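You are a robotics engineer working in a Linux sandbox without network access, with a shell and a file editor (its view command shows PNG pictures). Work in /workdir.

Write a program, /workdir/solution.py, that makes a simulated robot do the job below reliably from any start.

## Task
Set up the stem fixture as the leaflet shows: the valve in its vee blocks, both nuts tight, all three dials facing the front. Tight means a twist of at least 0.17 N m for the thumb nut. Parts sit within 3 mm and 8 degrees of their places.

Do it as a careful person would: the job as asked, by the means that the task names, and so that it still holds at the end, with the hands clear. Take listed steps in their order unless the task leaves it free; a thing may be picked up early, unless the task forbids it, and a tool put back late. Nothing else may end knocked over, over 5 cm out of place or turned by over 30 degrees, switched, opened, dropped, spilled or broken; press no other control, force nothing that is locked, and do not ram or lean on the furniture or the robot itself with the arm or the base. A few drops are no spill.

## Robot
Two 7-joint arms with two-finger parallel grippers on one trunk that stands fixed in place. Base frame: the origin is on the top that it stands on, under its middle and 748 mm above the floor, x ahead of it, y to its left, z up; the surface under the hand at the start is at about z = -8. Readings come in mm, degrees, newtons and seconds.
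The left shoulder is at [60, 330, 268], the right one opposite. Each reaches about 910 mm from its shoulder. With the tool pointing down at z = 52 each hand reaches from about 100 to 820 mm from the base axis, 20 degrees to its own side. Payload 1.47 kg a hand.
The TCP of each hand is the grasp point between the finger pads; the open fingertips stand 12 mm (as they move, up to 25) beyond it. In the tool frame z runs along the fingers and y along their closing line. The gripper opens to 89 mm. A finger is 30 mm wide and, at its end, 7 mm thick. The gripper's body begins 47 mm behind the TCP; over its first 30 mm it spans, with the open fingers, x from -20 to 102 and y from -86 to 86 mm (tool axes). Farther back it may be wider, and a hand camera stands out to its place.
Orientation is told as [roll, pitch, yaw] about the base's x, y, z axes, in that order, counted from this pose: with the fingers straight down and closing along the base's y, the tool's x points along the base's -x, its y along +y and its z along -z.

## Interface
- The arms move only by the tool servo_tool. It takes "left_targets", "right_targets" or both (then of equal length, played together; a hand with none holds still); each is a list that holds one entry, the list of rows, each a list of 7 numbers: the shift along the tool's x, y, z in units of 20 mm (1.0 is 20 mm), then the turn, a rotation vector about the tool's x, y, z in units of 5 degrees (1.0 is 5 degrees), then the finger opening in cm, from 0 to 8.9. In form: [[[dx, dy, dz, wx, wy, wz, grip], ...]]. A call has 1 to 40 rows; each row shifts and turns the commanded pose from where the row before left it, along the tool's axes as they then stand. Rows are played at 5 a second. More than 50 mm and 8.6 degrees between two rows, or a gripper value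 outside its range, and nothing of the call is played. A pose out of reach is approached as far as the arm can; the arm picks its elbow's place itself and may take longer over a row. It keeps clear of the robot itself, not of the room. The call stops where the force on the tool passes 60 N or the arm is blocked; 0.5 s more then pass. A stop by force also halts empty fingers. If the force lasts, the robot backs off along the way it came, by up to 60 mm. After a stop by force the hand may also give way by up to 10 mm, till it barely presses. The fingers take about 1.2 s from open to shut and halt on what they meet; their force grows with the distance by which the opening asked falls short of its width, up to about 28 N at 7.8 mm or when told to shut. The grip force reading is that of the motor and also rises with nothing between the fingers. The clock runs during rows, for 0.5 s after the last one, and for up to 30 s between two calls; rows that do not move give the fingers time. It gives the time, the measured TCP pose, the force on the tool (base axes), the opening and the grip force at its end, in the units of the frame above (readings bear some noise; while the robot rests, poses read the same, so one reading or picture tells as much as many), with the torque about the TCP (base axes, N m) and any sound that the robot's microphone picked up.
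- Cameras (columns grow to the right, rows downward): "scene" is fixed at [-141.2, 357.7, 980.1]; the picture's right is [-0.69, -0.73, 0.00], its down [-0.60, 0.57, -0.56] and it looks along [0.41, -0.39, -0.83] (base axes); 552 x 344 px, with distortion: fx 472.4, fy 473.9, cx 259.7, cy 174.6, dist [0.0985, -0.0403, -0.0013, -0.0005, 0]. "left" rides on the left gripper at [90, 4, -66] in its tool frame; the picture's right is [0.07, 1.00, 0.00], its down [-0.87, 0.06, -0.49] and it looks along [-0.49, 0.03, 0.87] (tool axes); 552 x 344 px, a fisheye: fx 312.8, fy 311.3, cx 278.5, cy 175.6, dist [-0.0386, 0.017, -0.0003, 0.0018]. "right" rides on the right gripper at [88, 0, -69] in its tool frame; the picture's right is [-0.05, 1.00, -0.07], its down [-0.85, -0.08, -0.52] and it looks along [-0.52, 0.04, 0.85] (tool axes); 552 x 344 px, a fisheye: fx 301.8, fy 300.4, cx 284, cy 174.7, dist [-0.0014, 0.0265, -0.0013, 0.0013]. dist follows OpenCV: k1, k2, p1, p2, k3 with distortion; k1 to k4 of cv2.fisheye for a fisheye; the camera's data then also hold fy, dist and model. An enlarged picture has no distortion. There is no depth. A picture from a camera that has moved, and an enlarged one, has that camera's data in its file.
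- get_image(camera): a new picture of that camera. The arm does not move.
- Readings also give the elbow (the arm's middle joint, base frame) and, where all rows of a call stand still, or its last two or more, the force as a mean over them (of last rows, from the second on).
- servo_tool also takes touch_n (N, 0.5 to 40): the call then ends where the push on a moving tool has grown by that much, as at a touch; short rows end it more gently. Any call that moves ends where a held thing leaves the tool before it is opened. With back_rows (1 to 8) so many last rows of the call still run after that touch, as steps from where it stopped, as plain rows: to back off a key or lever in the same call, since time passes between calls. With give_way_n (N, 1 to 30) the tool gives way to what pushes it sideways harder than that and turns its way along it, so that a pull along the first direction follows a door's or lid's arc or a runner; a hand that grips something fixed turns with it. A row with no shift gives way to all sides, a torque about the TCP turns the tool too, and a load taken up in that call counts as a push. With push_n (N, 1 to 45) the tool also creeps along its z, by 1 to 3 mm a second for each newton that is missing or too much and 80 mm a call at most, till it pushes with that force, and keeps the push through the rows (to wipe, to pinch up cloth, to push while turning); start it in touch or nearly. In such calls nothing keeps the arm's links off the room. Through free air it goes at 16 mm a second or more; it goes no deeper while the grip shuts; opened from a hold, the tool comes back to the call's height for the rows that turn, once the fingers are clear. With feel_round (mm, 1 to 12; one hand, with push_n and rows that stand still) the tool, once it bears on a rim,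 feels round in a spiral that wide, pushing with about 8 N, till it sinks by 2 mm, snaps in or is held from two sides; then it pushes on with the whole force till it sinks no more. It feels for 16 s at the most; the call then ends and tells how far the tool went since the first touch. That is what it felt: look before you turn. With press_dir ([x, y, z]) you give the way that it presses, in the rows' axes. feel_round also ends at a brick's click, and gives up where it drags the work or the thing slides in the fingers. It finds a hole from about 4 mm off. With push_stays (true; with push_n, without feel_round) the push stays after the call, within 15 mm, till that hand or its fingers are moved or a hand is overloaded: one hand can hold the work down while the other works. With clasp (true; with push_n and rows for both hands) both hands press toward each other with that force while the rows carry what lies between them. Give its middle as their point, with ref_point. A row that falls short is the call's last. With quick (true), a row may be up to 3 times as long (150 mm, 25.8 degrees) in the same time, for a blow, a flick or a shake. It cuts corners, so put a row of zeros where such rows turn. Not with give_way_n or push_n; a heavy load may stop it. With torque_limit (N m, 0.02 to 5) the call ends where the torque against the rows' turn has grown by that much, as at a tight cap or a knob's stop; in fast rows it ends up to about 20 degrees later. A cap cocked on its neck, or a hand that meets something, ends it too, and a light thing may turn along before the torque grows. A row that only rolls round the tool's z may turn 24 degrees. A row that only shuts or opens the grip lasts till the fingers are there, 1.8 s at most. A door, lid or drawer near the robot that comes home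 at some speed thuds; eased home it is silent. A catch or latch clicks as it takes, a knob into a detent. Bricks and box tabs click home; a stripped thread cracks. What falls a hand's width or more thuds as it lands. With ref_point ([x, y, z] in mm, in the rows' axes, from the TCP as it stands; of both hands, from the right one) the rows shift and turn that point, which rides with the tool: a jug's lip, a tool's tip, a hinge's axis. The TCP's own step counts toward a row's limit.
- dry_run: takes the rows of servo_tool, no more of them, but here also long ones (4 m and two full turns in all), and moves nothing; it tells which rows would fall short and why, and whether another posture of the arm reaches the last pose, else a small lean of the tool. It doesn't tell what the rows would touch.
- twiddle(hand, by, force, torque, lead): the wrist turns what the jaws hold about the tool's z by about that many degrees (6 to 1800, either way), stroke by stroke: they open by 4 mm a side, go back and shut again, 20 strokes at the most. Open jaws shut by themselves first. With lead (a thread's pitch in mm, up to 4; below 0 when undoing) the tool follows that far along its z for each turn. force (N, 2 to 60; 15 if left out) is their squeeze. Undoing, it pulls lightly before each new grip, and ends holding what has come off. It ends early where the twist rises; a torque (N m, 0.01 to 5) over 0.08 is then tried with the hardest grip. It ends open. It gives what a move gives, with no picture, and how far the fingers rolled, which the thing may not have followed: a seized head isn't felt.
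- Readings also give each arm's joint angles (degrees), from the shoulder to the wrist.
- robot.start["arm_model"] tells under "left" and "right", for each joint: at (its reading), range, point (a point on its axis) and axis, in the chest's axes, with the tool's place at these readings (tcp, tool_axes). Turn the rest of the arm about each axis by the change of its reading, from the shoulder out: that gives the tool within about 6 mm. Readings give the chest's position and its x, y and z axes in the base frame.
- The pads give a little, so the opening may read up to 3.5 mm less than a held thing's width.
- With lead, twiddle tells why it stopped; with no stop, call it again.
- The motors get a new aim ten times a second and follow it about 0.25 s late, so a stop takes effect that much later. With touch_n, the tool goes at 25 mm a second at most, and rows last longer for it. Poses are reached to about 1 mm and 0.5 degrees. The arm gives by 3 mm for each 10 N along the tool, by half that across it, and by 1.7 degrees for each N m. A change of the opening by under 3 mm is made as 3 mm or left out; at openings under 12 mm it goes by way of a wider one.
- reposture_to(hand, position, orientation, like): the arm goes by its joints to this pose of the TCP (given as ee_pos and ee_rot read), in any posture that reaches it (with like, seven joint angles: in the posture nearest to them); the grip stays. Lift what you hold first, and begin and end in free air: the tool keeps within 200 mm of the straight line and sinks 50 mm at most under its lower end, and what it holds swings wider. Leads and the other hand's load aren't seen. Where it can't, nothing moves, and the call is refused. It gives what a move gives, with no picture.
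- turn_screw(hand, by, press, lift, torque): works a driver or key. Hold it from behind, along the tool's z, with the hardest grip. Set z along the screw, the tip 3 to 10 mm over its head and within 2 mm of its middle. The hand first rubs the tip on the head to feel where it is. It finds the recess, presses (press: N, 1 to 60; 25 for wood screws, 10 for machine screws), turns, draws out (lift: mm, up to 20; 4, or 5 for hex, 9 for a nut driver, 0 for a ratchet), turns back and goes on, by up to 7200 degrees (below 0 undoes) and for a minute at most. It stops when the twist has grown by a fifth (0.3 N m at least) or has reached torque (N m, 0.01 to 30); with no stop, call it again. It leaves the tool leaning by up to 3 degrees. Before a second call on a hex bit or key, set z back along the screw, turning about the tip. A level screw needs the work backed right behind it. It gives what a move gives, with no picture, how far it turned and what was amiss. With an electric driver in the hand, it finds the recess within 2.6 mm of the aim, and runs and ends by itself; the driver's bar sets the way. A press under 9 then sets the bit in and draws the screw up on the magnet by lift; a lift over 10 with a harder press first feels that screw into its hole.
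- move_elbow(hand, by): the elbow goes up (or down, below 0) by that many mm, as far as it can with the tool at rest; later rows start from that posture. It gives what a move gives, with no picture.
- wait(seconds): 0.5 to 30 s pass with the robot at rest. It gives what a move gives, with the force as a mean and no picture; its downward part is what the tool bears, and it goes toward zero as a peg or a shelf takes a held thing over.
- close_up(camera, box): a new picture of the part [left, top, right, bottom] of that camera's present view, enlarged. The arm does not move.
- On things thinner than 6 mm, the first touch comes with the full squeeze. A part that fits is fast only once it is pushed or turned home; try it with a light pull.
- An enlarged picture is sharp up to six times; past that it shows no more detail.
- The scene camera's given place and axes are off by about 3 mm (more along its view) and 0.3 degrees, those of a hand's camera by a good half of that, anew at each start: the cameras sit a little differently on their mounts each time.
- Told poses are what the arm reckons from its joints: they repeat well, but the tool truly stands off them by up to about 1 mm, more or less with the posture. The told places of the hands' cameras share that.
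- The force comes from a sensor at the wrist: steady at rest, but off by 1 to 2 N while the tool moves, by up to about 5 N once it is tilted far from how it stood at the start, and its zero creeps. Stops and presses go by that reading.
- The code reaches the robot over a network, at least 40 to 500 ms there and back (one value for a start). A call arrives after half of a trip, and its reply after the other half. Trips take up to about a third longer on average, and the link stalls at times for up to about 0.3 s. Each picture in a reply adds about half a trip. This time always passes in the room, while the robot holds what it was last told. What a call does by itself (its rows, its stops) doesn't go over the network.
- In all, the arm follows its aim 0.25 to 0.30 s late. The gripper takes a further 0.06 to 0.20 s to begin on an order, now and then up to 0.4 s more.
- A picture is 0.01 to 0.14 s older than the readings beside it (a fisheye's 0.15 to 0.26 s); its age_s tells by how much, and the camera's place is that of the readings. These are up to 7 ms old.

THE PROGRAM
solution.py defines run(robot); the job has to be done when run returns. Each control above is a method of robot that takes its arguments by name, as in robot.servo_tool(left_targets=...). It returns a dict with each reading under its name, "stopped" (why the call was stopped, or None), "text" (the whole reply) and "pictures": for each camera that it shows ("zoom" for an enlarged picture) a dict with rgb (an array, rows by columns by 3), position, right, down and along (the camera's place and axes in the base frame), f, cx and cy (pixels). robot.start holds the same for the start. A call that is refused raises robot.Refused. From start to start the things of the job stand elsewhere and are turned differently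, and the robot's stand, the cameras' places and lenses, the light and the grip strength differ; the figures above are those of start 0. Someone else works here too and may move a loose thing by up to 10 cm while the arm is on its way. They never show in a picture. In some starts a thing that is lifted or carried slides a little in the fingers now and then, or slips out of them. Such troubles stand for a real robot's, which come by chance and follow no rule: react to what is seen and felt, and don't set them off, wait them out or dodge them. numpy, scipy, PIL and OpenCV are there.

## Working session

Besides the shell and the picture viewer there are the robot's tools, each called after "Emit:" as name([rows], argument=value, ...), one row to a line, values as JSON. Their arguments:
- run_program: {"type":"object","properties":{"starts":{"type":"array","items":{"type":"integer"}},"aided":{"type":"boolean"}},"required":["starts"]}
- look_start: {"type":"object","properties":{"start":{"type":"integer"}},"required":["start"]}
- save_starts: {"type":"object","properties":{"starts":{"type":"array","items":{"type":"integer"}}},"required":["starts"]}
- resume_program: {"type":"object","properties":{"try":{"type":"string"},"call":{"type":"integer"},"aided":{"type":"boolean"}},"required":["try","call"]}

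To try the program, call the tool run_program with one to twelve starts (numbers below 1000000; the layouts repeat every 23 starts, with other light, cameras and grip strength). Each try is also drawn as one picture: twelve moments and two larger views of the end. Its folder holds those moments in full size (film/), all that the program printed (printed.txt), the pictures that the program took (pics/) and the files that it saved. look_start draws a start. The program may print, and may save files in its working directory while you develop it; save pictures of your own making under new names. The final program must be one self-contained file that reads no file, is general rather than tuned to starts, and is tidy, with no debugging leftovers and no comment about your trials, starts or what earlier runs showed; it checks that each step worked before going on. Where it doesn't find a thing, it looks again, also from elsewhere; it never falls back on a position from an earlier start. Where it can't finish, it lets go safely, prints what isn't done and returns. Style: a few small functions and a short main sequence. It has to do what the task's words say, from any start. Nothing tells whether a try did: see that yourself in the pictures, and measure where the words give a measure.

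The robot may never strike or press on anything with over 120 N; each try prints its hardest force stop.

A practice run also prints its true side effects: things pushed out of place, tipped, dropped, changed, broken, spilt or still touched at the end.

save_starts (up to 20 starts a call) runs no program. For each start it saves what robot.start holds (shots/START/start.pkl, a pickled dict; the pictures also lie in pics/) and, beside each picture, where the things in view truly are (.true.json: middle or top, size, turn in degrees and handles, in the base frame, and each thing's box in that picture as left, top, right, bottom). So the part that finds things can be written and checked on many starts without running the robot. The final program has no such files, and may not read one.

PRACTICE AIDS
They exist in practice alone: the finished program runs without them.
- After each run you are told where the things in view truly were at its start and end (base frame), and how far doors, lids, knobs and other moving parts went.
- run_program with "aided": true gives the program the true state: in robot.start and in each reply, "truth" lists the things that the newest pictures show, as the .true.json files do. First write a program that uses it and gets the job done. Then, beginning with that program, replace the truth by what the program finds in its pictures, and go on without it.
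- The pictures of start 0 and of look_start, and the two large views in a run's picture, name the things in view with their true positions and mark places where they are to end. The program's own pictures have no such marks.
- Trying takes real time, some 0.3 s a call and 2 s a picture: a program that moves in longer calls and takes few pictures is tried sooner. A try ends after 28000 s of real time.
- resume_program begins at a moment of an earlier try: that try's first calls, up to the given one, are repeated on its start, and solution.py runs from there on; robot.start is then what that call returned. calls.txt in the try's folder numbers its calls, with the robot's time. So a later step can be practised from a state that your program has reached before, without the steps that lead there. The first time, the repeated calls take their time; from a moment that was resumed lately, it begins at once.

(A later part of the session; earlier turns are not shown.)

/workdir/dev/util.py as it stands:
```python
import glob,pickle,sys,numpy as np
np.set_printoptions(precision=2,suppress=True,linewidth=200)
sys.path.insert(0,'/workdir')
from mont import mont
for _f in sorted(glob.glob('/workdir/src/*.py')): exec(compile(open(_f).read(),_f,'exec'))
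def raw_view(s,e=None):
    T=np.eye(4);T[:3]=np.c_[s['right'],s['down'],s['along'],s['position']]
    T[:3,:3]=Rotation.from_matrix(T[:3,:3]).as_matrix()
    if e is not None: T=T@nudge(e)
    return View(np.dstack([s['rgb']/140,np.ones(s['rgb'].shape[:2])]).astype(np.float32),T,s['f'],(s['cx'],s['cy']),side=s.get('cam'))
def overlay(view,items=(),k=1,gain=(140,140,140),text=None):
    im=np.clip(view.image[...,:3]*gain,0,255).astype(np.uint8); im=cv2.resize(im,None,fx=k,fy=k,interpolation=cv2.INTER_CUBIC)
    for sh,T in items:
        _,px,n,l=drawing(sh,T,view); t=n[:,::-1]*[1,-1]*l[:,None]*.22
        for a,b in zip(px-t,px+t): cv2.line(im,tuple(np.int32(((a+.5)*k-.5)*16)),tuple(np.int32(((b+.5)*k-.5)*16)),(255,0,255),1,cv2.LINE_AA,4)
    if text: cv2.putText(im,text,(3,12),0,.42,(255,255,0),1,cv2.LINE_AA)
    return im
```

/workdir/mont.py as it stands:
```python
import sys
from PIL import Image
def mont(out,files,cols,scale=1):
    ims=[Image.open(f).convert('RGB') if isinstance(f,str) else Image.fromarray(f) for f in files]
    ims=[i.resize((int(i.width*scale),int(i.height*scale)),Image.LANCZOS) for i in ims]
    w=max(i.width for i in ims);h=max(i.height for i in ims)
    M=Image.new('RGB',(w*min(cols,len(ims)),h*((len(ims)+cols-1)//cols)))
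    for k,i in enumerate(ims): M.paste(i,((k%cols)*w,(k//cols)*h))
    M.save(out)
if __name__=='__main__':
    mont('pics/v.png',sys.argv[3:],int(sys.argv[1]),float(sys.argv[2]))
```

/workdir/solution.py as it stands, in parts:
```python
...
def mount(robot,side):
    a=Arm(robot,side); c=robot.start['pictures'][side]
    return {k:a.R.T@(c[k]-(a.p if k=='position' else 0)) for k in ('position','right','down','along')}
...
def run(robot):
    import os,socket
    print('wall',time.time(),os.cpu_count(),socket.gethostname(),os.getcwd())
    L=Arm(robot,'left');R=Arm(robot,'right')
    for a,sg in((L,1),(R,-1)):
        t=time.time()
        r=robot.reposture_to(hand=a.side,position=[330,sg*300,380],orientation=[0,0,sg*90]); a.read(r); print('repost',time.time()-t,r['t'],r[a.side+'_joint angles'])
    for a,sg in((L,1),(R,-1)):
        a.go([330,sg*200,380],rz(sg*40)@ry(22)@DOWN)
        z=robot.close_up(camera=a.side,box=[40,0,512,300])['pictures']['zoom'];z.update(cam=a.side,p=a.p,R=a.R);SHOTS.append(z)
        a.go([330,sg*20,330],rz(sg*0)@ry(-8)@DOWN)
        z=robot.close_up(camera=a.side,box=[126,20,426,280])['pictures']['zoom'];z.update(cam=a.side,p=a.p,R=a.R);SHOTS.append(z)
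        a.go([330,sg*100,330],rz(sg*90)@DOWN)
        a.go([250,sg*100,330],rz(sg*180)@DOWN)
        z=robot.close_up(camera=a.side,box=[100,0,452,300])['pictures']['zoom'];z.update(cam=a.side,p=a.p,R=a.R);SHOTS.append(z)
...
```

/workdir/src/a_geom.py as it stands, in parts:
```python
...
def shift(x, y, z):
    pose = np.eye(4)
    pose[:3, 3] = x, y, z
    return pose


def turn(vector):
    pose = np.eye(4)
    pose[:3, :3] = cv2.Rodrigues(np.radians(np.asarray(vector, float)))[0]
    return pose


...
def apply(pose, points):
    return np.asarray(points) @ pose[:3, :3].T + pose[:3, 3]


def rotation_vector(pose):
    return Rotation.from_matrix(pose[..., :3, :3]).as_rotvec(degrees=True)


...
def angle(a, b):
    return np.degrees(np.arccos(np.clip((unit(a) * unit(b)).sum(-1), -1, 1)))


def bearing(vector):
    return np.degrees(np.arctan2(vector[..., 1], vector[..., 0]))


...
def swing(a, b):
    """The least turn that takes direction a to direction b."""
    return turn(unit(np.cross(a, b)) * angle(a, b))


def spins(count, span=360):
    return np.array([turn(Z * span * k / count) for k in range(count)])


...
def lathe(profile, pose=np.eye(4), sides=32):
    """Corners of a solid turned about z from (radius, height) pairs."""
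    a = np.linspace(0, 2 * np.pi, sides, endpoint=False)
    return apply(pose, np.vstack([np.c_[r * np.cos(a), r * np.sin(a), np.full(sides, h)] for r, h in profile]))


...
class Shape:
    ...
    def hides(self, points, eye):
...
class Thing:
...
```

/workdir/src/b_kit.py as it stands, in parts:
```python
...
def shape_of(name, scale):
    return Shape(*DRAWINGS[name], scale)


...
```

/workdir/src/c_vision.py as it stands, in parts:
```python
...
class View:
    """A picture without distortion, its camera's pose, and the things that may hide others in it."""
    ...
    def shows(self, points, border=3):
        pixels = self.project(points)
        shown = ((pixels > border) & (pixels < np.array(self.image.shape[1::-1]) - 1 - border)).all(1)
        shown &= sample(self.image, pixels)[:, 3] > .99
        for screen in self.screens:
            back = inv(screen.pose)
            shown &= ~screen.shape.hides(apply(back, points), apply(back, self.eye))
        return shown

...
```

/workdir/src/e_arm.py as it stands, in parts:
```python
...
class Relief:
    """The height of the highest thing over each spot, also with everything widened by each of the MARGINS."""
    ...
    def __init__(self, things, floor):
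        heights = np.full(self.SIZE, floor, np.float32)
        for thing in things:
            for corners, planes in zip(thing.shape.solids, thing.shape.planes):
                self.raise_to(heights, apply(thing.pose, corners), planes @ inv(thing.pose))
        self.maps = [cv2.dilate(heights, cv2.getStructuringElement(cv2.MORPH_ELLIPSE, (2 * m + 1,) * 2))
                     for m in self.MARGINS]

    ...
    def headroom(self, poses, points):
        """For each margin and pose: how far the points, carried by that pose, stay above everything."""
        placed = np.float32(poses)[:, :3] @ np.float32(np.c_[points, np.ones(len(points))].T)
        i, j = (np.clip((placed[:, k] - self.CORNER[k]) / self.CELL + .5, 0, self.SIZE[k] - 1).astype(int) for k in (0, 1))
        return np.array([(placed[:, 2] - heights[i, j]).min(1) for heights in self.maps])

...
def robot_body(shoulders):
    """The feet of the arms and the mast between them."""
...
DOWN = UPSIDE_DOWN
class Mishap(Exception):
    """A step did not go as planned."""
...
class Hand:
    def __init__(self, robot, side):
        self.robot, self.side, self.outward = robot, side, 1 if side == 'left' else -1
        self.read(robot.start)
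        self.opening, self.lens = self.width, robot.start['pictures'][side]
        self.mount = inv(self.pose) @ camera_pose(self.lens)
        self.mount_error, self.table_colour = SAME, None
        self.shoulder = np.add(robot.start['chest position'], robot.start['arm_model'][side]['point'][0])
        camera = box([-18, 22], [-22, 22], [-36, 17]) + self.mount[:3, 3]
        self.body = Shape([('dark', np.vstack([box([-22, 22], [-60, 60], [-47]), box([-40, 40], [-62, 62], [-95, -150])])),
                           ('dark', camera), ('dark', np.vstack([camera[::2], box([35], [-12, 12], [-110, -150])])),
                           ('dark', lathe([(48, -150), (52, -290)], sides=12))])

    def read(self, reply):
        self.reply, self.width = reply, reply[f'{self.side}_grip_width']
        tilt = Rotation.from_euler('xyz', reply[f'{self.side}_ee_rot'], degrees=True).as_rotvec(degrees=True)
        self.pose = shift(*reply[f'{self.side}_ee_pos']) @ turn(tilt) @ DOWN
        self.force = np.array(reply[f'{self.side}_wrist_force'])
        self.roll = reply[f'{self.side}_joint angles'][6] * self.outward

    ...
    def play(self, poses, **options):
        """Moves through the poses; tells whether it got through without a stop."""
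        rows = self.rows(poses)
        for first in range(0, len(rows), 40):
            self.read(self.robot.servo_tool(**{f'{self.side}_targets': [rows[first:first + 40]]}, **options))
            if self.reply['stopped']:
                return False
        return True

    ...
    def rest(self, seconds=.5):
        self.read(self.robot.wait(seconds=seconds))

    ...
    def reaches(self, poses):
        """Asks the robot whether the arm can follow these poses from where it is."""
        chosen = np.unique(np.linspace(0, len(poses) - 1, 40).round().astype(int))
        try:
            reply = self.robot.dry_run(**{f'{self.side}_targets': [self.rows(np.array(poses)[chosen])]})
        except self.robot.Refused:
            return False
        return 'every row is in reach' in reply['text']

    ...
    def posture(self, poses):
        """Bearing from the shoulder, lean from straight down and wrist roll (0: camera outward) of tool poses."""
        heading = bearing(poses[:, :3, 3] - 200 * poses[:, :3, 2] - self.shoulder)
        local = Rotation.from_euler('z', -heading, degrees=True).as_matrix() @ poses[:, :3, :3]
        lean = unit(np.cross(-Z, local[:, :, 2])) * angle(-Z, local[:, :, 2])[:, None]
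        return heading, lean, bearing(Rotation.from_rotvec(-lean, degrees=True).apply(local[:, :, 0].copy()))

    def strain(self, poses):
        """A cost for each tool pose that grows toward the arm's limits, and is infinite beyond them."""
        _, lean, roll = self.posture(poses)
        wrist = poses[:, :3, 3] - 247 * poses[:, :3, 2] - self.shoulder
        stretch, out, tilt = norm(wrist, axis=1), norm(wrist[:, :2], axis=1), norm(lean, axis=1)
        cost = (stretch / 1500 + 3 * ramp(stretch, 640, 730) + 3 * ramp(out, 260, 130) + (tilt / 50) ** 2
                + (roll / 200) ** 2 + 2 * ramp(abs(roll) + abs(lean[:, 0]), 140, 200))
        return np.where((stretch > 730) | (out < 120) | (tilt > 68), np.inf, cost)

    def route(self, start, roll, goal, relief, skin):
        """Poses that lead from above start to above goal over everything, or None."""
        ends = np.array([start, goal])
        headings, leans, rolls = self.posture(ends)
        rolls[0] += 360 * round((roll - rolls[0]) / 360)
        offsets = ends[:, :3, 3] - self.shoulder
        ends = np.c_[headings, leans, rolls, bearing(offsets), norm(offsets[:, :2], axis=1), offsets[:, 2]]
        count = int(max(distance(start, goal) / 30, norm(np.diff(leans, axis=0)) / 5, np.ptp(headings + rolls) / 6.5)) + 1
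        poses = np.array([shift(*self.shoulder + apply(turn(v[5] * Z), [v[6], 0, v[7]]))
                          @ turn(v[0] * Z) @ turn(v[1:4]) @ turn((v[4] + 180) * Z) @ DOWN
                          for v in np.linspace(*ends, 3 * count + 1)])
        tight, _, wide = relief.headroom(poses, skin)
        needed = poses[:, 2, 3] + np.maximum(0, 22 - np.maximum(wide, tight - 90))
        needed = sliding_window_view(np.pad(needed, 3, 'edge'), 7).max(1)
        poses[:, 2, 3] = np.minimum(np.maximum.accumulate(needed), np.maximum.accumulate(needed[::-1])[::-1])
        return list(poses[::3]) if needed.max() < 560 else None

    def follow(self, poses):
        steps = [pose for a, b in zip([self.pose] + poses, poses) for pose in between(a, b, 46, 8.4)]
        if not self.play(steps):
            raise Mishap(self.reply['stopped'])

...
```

View /workdir/pics/v.png

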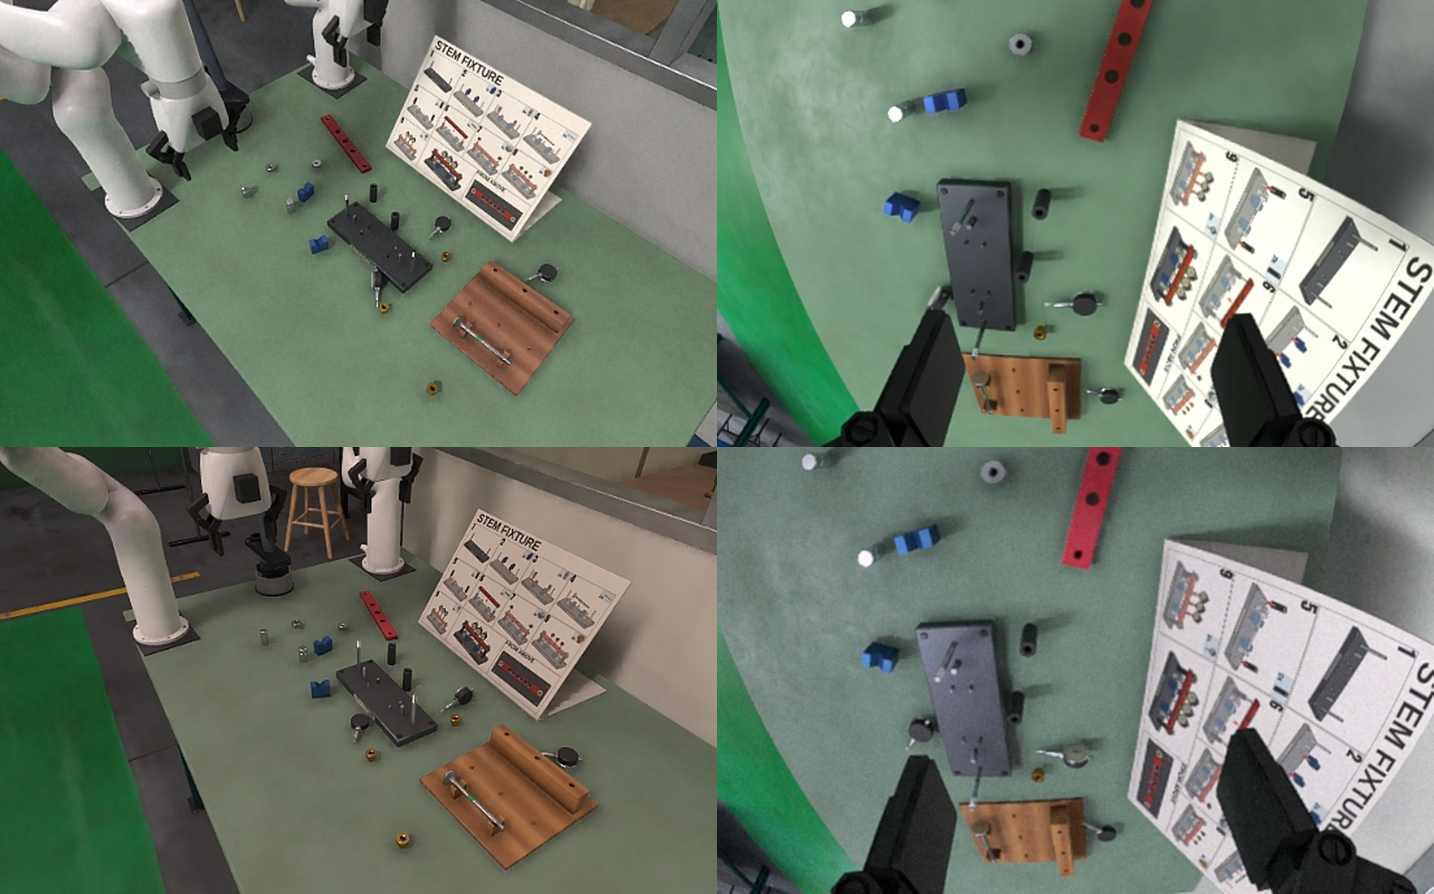

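```bash
cd /workdir && df -h . | tail -1 && python3 - <<'E'
import re
p='src/e_arm.py'; s=open(p).read()
s=s.replace("""        self.mount_error, self.table_colour = SAME, None
""","""        self.mount_error, self.table_colour, self.parked, self.snags = SAME, None, False, []
""")
s=s.replace('''        """A cost for each tool pose that grows toward the arm's limits, and is infinite beyond them."""''','''        """A cost for each tool pose that grows toward the arm's limits and near poses that gave trouble."""''')
s=s.replace("""        return np.where((stretch > 730)""","""        for snag in self.snags:
            cost += 2 * np.exp(-(((poses - snag) / [.7, .7, .35, 70]) ** 2).sum((1, 2)))
        return np.where((stretch > 730)""")
s=s.replace("""        tight, _, wide = relief.headroom(poses, skin)
        needed = poses[:, 2, 3] + np.maximum(0, 22 - np.maximum(wide, tight - 90))
""","""        tight, _, wide = relief.headroom(poses, skin)
        over_floor = (poses[:, 2, :3] @ skin.T).min(1) + poses[:, 2, 3] - relief.floor
        needed = poses[:, 2, 3] + np.maximum(22 - np.maximum(wide, tight - 90), 68 - over_floor).clip(0)
""")
s=s.replace("""        heights = np.full(self.SIZE, floor, np.float32)
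""","""        self.floor, heights = floor, np.full(self.SIZE, floor, np.float32)
""")
open(p,'w').write(s)
E
cat > src/f_bench.py <<'E'
# ---------------------------------------------------------------- the bench: what is known of it, and getting about

SIGHT_LINES = np.array([Z] + [apply(spin @ turn(lean * Y), Z) for lean in (16, 32, 48) for spin in spins(10)])


class Bench:
    def __init__(self, robot):
        self.hands = [Hand(robot, side) for side in ('left', 'right')]
        self.things = [robot_body([hand.shoulder for hand in self.hands])]
        self.floor, self.scale = -8., 1.

    def named(self, *names):
        return [thing for thing in self.things if thing.name in names]

    def loose(self, *names):
        return [thing for thing in self.named(*names or COUNTS) if not thing.fixed]

    @property
    def plate(self):
        return self.named('plate')[0]

    def relief(self, *without):
        return Relief([thing for thing in self.things if thing not in without], self.floor)

    def travel(self, hand, goal, relief, load=()):
        """Takes a hand over everything to a pose; tells whether the arm could."""
        skin = np.vstack([hand.skin(hand.width, hand.width), *load])
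        way = hand.route(hand.pose, hand.roll, goal, relief, skin)
        if not way or not hand.reaches(way + [goal]):
            hand.snags.append(goal)
            return False
        hand.parked = False
        hand.follow(way + [goal])
        return True

    def park(self, hand):
        """Swings an arm out to its side, as far as there is room."""
        relief, swings = self.relief(), np.array([70, 55, 40, 20, 0, -15])
        poses = np.array([shift(*hand.shoulder) @ turn(a * hand.outward * Z) @ shift(290, 0, 60)
                          @ turn(100 * hand.outward * Z) @ DOWN for a in swings])
        for pose in poses[relief.headroom(poses, lathe([(190, 0)]))[0] > 0]:
            hand.parked = hand.parked or self.travel(hand, pose, relief)

    def make_room(self, hand):
        for other in self.hands:
            if other is not hand and not other.parked:
                self.park(other)

    def picture(self, hand, point, radius):
        hand.rest()
        view = hand.picture(point, radius)
        view.screens = self.named('robot', 'leaflet')
        return view

    def aim(self, point, away, direction=Z, hands=None, camera_side=None):
        """Brings a camera to look at a point from about that direction; gives the hand that carries it."""
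        lines = apply(swing(Z, direction), SIGHT_LINES)
        lines = [line for line in lines if not any(hidden(thing, [point], point + away * line)[0]
                                                   for thing in self.named('robot', 'leaflet'))]
        relief, options = self.relief(), {}
        for hand in hands or self.hands:
            held = spins(18) @ DOWN @ turn(20 * Y) @ shift(*-hand.mount[:3, 3])
            poses = np.vstack([shift(*point + away * line) @ swing(Z, line) @ held for line in lines or [Z]])
            costs = ((angle(apply_each(poses, hand.mount[:3, 3]) - point, direction) / 28) ** 2 + .5 * hand.parked
                     + abs(hand.posture(poses)[2] - hand.roll) / 300)
            if camera_side is not None:
                costs += (angle(poses[:, :3, 0], camera_side) / 60) ** 2
            clear = relief.headroom(poses, 1.25 * hand.skin(88, 88)[::3])[2] > 25
            options[hand] = poses, np.where(clear, costs, np.inf)
        for _ in range(8):
            totals = {hand: costs + hand.strain(poses) for hand, (poses, costs) in options.items()}
            hand = min(totals, key=lambda h: totals[h].min())
            if np.isfinite(totals[hand].min()):
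                self.make_room(hand)
                if self.travel(hand, options[hand][0][totals[hand].argmin()], relief):
                    return hand
        raise Mishap('no camera can be brought to look there')


E
python3 - <<'E'
p='/workdir/src/a_geom.py'; s=open(p).read()
s=s.replace('''def rotation_vector(pose):''','''def apply_each(poses, point):
    return poses[:, :3, :3] @ point + poses[:, :3, 3]


def rotation_vector(pose):''')
s+='''def hidden(thing, points, eye):
    back = inv(thing.pose)
    return thing.shape.hides(apply(back, points), apply(back, eye))


'''
open(p,'w').write(s)
p='/workdir/src/c_vision.py'; s=open(p).read()
s=s.replace("""            back = inv(screen.pose)
            shown &= ~screen.shape.hides(apply(back, points), apply(back, self.eye))
""","""            shown &= ~hidden(screen, points, self.eye)
""")
open(p,'w').write(s)
E
cat > dev/debug.py <<'E'


# ================= DEBUG HARNESS (not part of the final program)
import pickle as _pk, time as _time, traceback as _tb, os as _os, resource as _rs
np.set_printoptions(precision=1, suppress=True, linewidth=220)
_LOG = open('log.txt', 'w'); _VIEWS = open('views.pkl', 'wb'); _S = dict(n=0, call=0, t=0, truth={}, bench=None, last=None)
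def log(*a): print(f"[{_S['call']} t{_S['t']:.0f} c{_time.process_time():.0f}]", *a, file=_LOG, flush=True)
def P(T):
    if T is None: return None
    return '(%.1f %.1f %.1f|x%.0f z%.0f/%.0f)' % (*T[:3, 3], bearing(T[:3, 0]), angle(T[:3, 2], Z), bearing(T[:3, 2]))
class _Spy:
    def __init__(s, r): s._r = r; s.start = r.start; s.Refused = r.Refused
    def __getattr__(s, k):
        f = getattr(s._r, k)
        def g(**kw):
            _S['call'] += 1
            try: r = f(**kw)
            except s.Refused as e:
                log('  REFUSED', k, e); raise
            _S['t'] = r.get('t', _S['t']); _S['last'] = r
            if k in ('servo_tool', 'twiddle', 'reposture_to', 'move_elbow'):
                side = kw.get('hand') or ('left' if 'left_targets' in kw else 'right')
                o = {a: np.round(b, 2).tolist() for a, b in kw.items() if 'targets' not in a and a != 'hand'}
                n = len(kw[side + '_targets'][0]) if k == 'servo_tool' else k
                extra = [l for l in r['text'].split('\n') if l.strip() and not l.startswith(('t:', 'left_', 'right_', 'chest', 'truth'))]
                log('  .', side[0], n, o or '', np.array(r[side + '_ee_pos']), np.round(r[side + '_ee_rot']).astype(int), 'F', np.array(r[side + '_wrist_force']),
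                    'w', r[side + '_grip_width'], 'J', np.round(r[side + '_joint angles']).astype(int), ' '.join(extra)[:420])
            if k == 'dry_run' and 'every row is in reach' not in r['text']: log('  dry', r['text'][:330].replace('\n', ' '))
            return r
        return g
_pic = Hand.picture
def _picture(self, point, radius):
    v = _pic(self, point, radius); b = _S['bench']; v.n = _S['n']
    _pk.dump(dict(n=v.n, call=_S['call'], side=self.side, pose=v.pose, focal=v.focal, centre=v.centre, colour=self.table_colour, mask=cv2.imencode('.png', np.uint8(v.image[..., 3]))[1],
                  tool=self.pose, width=self.width, mount=self.mount, mount_error=self.mount_error, point=point, radius=radius, truth=_S['last'].get('truth'), floor=b.floor, scale=b.scale,
                  caller='/'.join(f.name for f in _tb.extract_stack()[-5:-1]), things=[(t.name, t.pose, t.fixed) for t in b.things]), _VIEWS); _VIEWS.flush()
    log('  pic', v.n, self.side, np.array(point), round(radius), 'f', round(v.focal)); _S['n'] += 1
    return v
Hand.picture = _picture
_init = Bench.__init__
def _binit(self, robot): _S['bench'] = self; _init(self, robot)
Bench.__init__ = _binit
_minit = Mishap.__init__
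def _mi(self, *a): log('MISHAP', *a); _minit(self, *a)
Mishap.__init__ = _mi
def _show(x):
    if isinstance(x, np.ndarray): return P(x) if x.shape == (4, 4) else str(x) if x.size < 9 else f'<{x.shape}>'
    if isinstance(x, Thing): return x.name + P(x.pose)
    if isinstance(x, Hand): return x.side
    if isinstance(x, View): return f"v{getattr(x, 'n', '')}"
    if isinstance(x, (Bench, Shape, Relief)): return ''
    if isinstance(x, (list, tuple)): return '[' + ' '.join(_show(y) for y in x[:6]) + ']'
    if isinstance(x, (float, np.floating)): return '%.2f' % x
    if hasattr(x, '__dataclass_fields__'): return _show(list(vars(x).values()))
    return str(x)[:60]
def trace(*names):
    def wrap(f):
        def g(*a, **k):
            t = _time.process_time(); r = f(*a, **k)
            log(f.__name__, _show(a), '->', _show(r), 'cpu %.1f' % (_time.process_time() - t)); return r
        return g
    for n in names:
        if n in globals(): globals()[n] = wrap(globals()[n])
#EXTRA
_run = run
def run(robot):
    t = _time.time()
    try: _run(_Spy(robot))
    except Exception:
        log(_tb.format_exc()); print(_tb.format_exc()[-700:])
    print('cpu %.0f wall %.0f pics %d MB %d' % (_time.process_time(), _time.time() - t, _S['n'], _rs.getrusage(_rs.RUSAGE_SELF).ru_maxrss / 1024))
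E
cat > build.py <<'E'
import glob,sys
src=''.join(open(f).read() for f in sorted(glob.glob('/workdir/src/*.py'))).rstrip()+'\n'
if len(sys.argv)>1:
    src+=open('/workdir/dev/debug.py').read().replace('#EXTRA',''.join(open(f).read() for f in sys.argv[1:] if f!='-'))
open('/workdir/solution.py','w').write(src); compile(src,'solution.py','exec'); print(src.count('\n'),'lines')
E
cat >> dev/util.py <<'E'
import os,time
def rundir(r,st): return f'/workdir/runs/{int(r):03d}_start{st}'
def metas(d):
    out=[];f=open(d+'/views.pkl','rb')
    while True:
        try: out.append(pickle.load(f))
        except EOFError: break
    fs=sorted(glob.glob(d+'/pics/*_zoom.png'),key=lambda s:int(os.path.basename(s).split('_')[0]))
    for m,fn in zip(out,fs): m['file']=fn
    return out
BODY=robot_body([(60,330,268),(60,-330,268)])
def load(m):
    rgb=cv2.imread(m['file'])[...,::-1]; mask=cv2.imdecode(m['mask'],0)
    v=View(np.dstack([rgb/m['colour'],mask]).astype(np.float32),m['pose'],m['focal'],m['centre'],[BODY],m['side']); v.n=m['n']; v.m=m
    return v
def P(T):
    if T is None: return None
    return '(%.1f %.1f %.1f|x%.0f z%.0f/%.0f)' % (*T[:3, 3], bearing(T[:3, 0]), angle(T[:3, 2], Z), bearing(T[:3, 2]))
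E
cat > dev/x_open.py <<'E'
def run(robot):
    b = Bench(robot)
    relief = Relief(b.things, 200)
    for hand in sorted(b.hands, key=lambda h: h.outward * h.pose[1, 3]):
        goal = shift(340, 270 * hand.outward, 420) @ turn(90 * hand.outward * Z) @ DOWN @ turn(24 * Y)
        print(b.travel(hand, goal, relief), end=' ')
    for hand in b.hands:
        b.picture(hand, np.array([370, 90 * hand.outward, 0]), 400)
    for hand in b.hands:
        b.picture(hand, np.array([330, 90 * hand.outward, 0]), 230)
E
python3 build.py dev/x_open.py; cat > /tmp/t.py <<'E'
exec(open('/workdir/dev/util.py').read())
t=time.process_time(); r=Relief([BODY,Thing('p',shape_of('plate',1.),shift(300,0,0))],0); print(time.process_time()-t)
t=time.process_time(); r=Relief([BODY,Thing('p',shape_of('plate',1.),shift(300,0,0))],0); print(time.process_time()-t, cv2.getNumThreads())
E
python3 /tmp/t.py
```

```text
/dev/vda        252G  1.6G   80G   2% /
912 lines
0.062543915
0.02897436100000006 2
```

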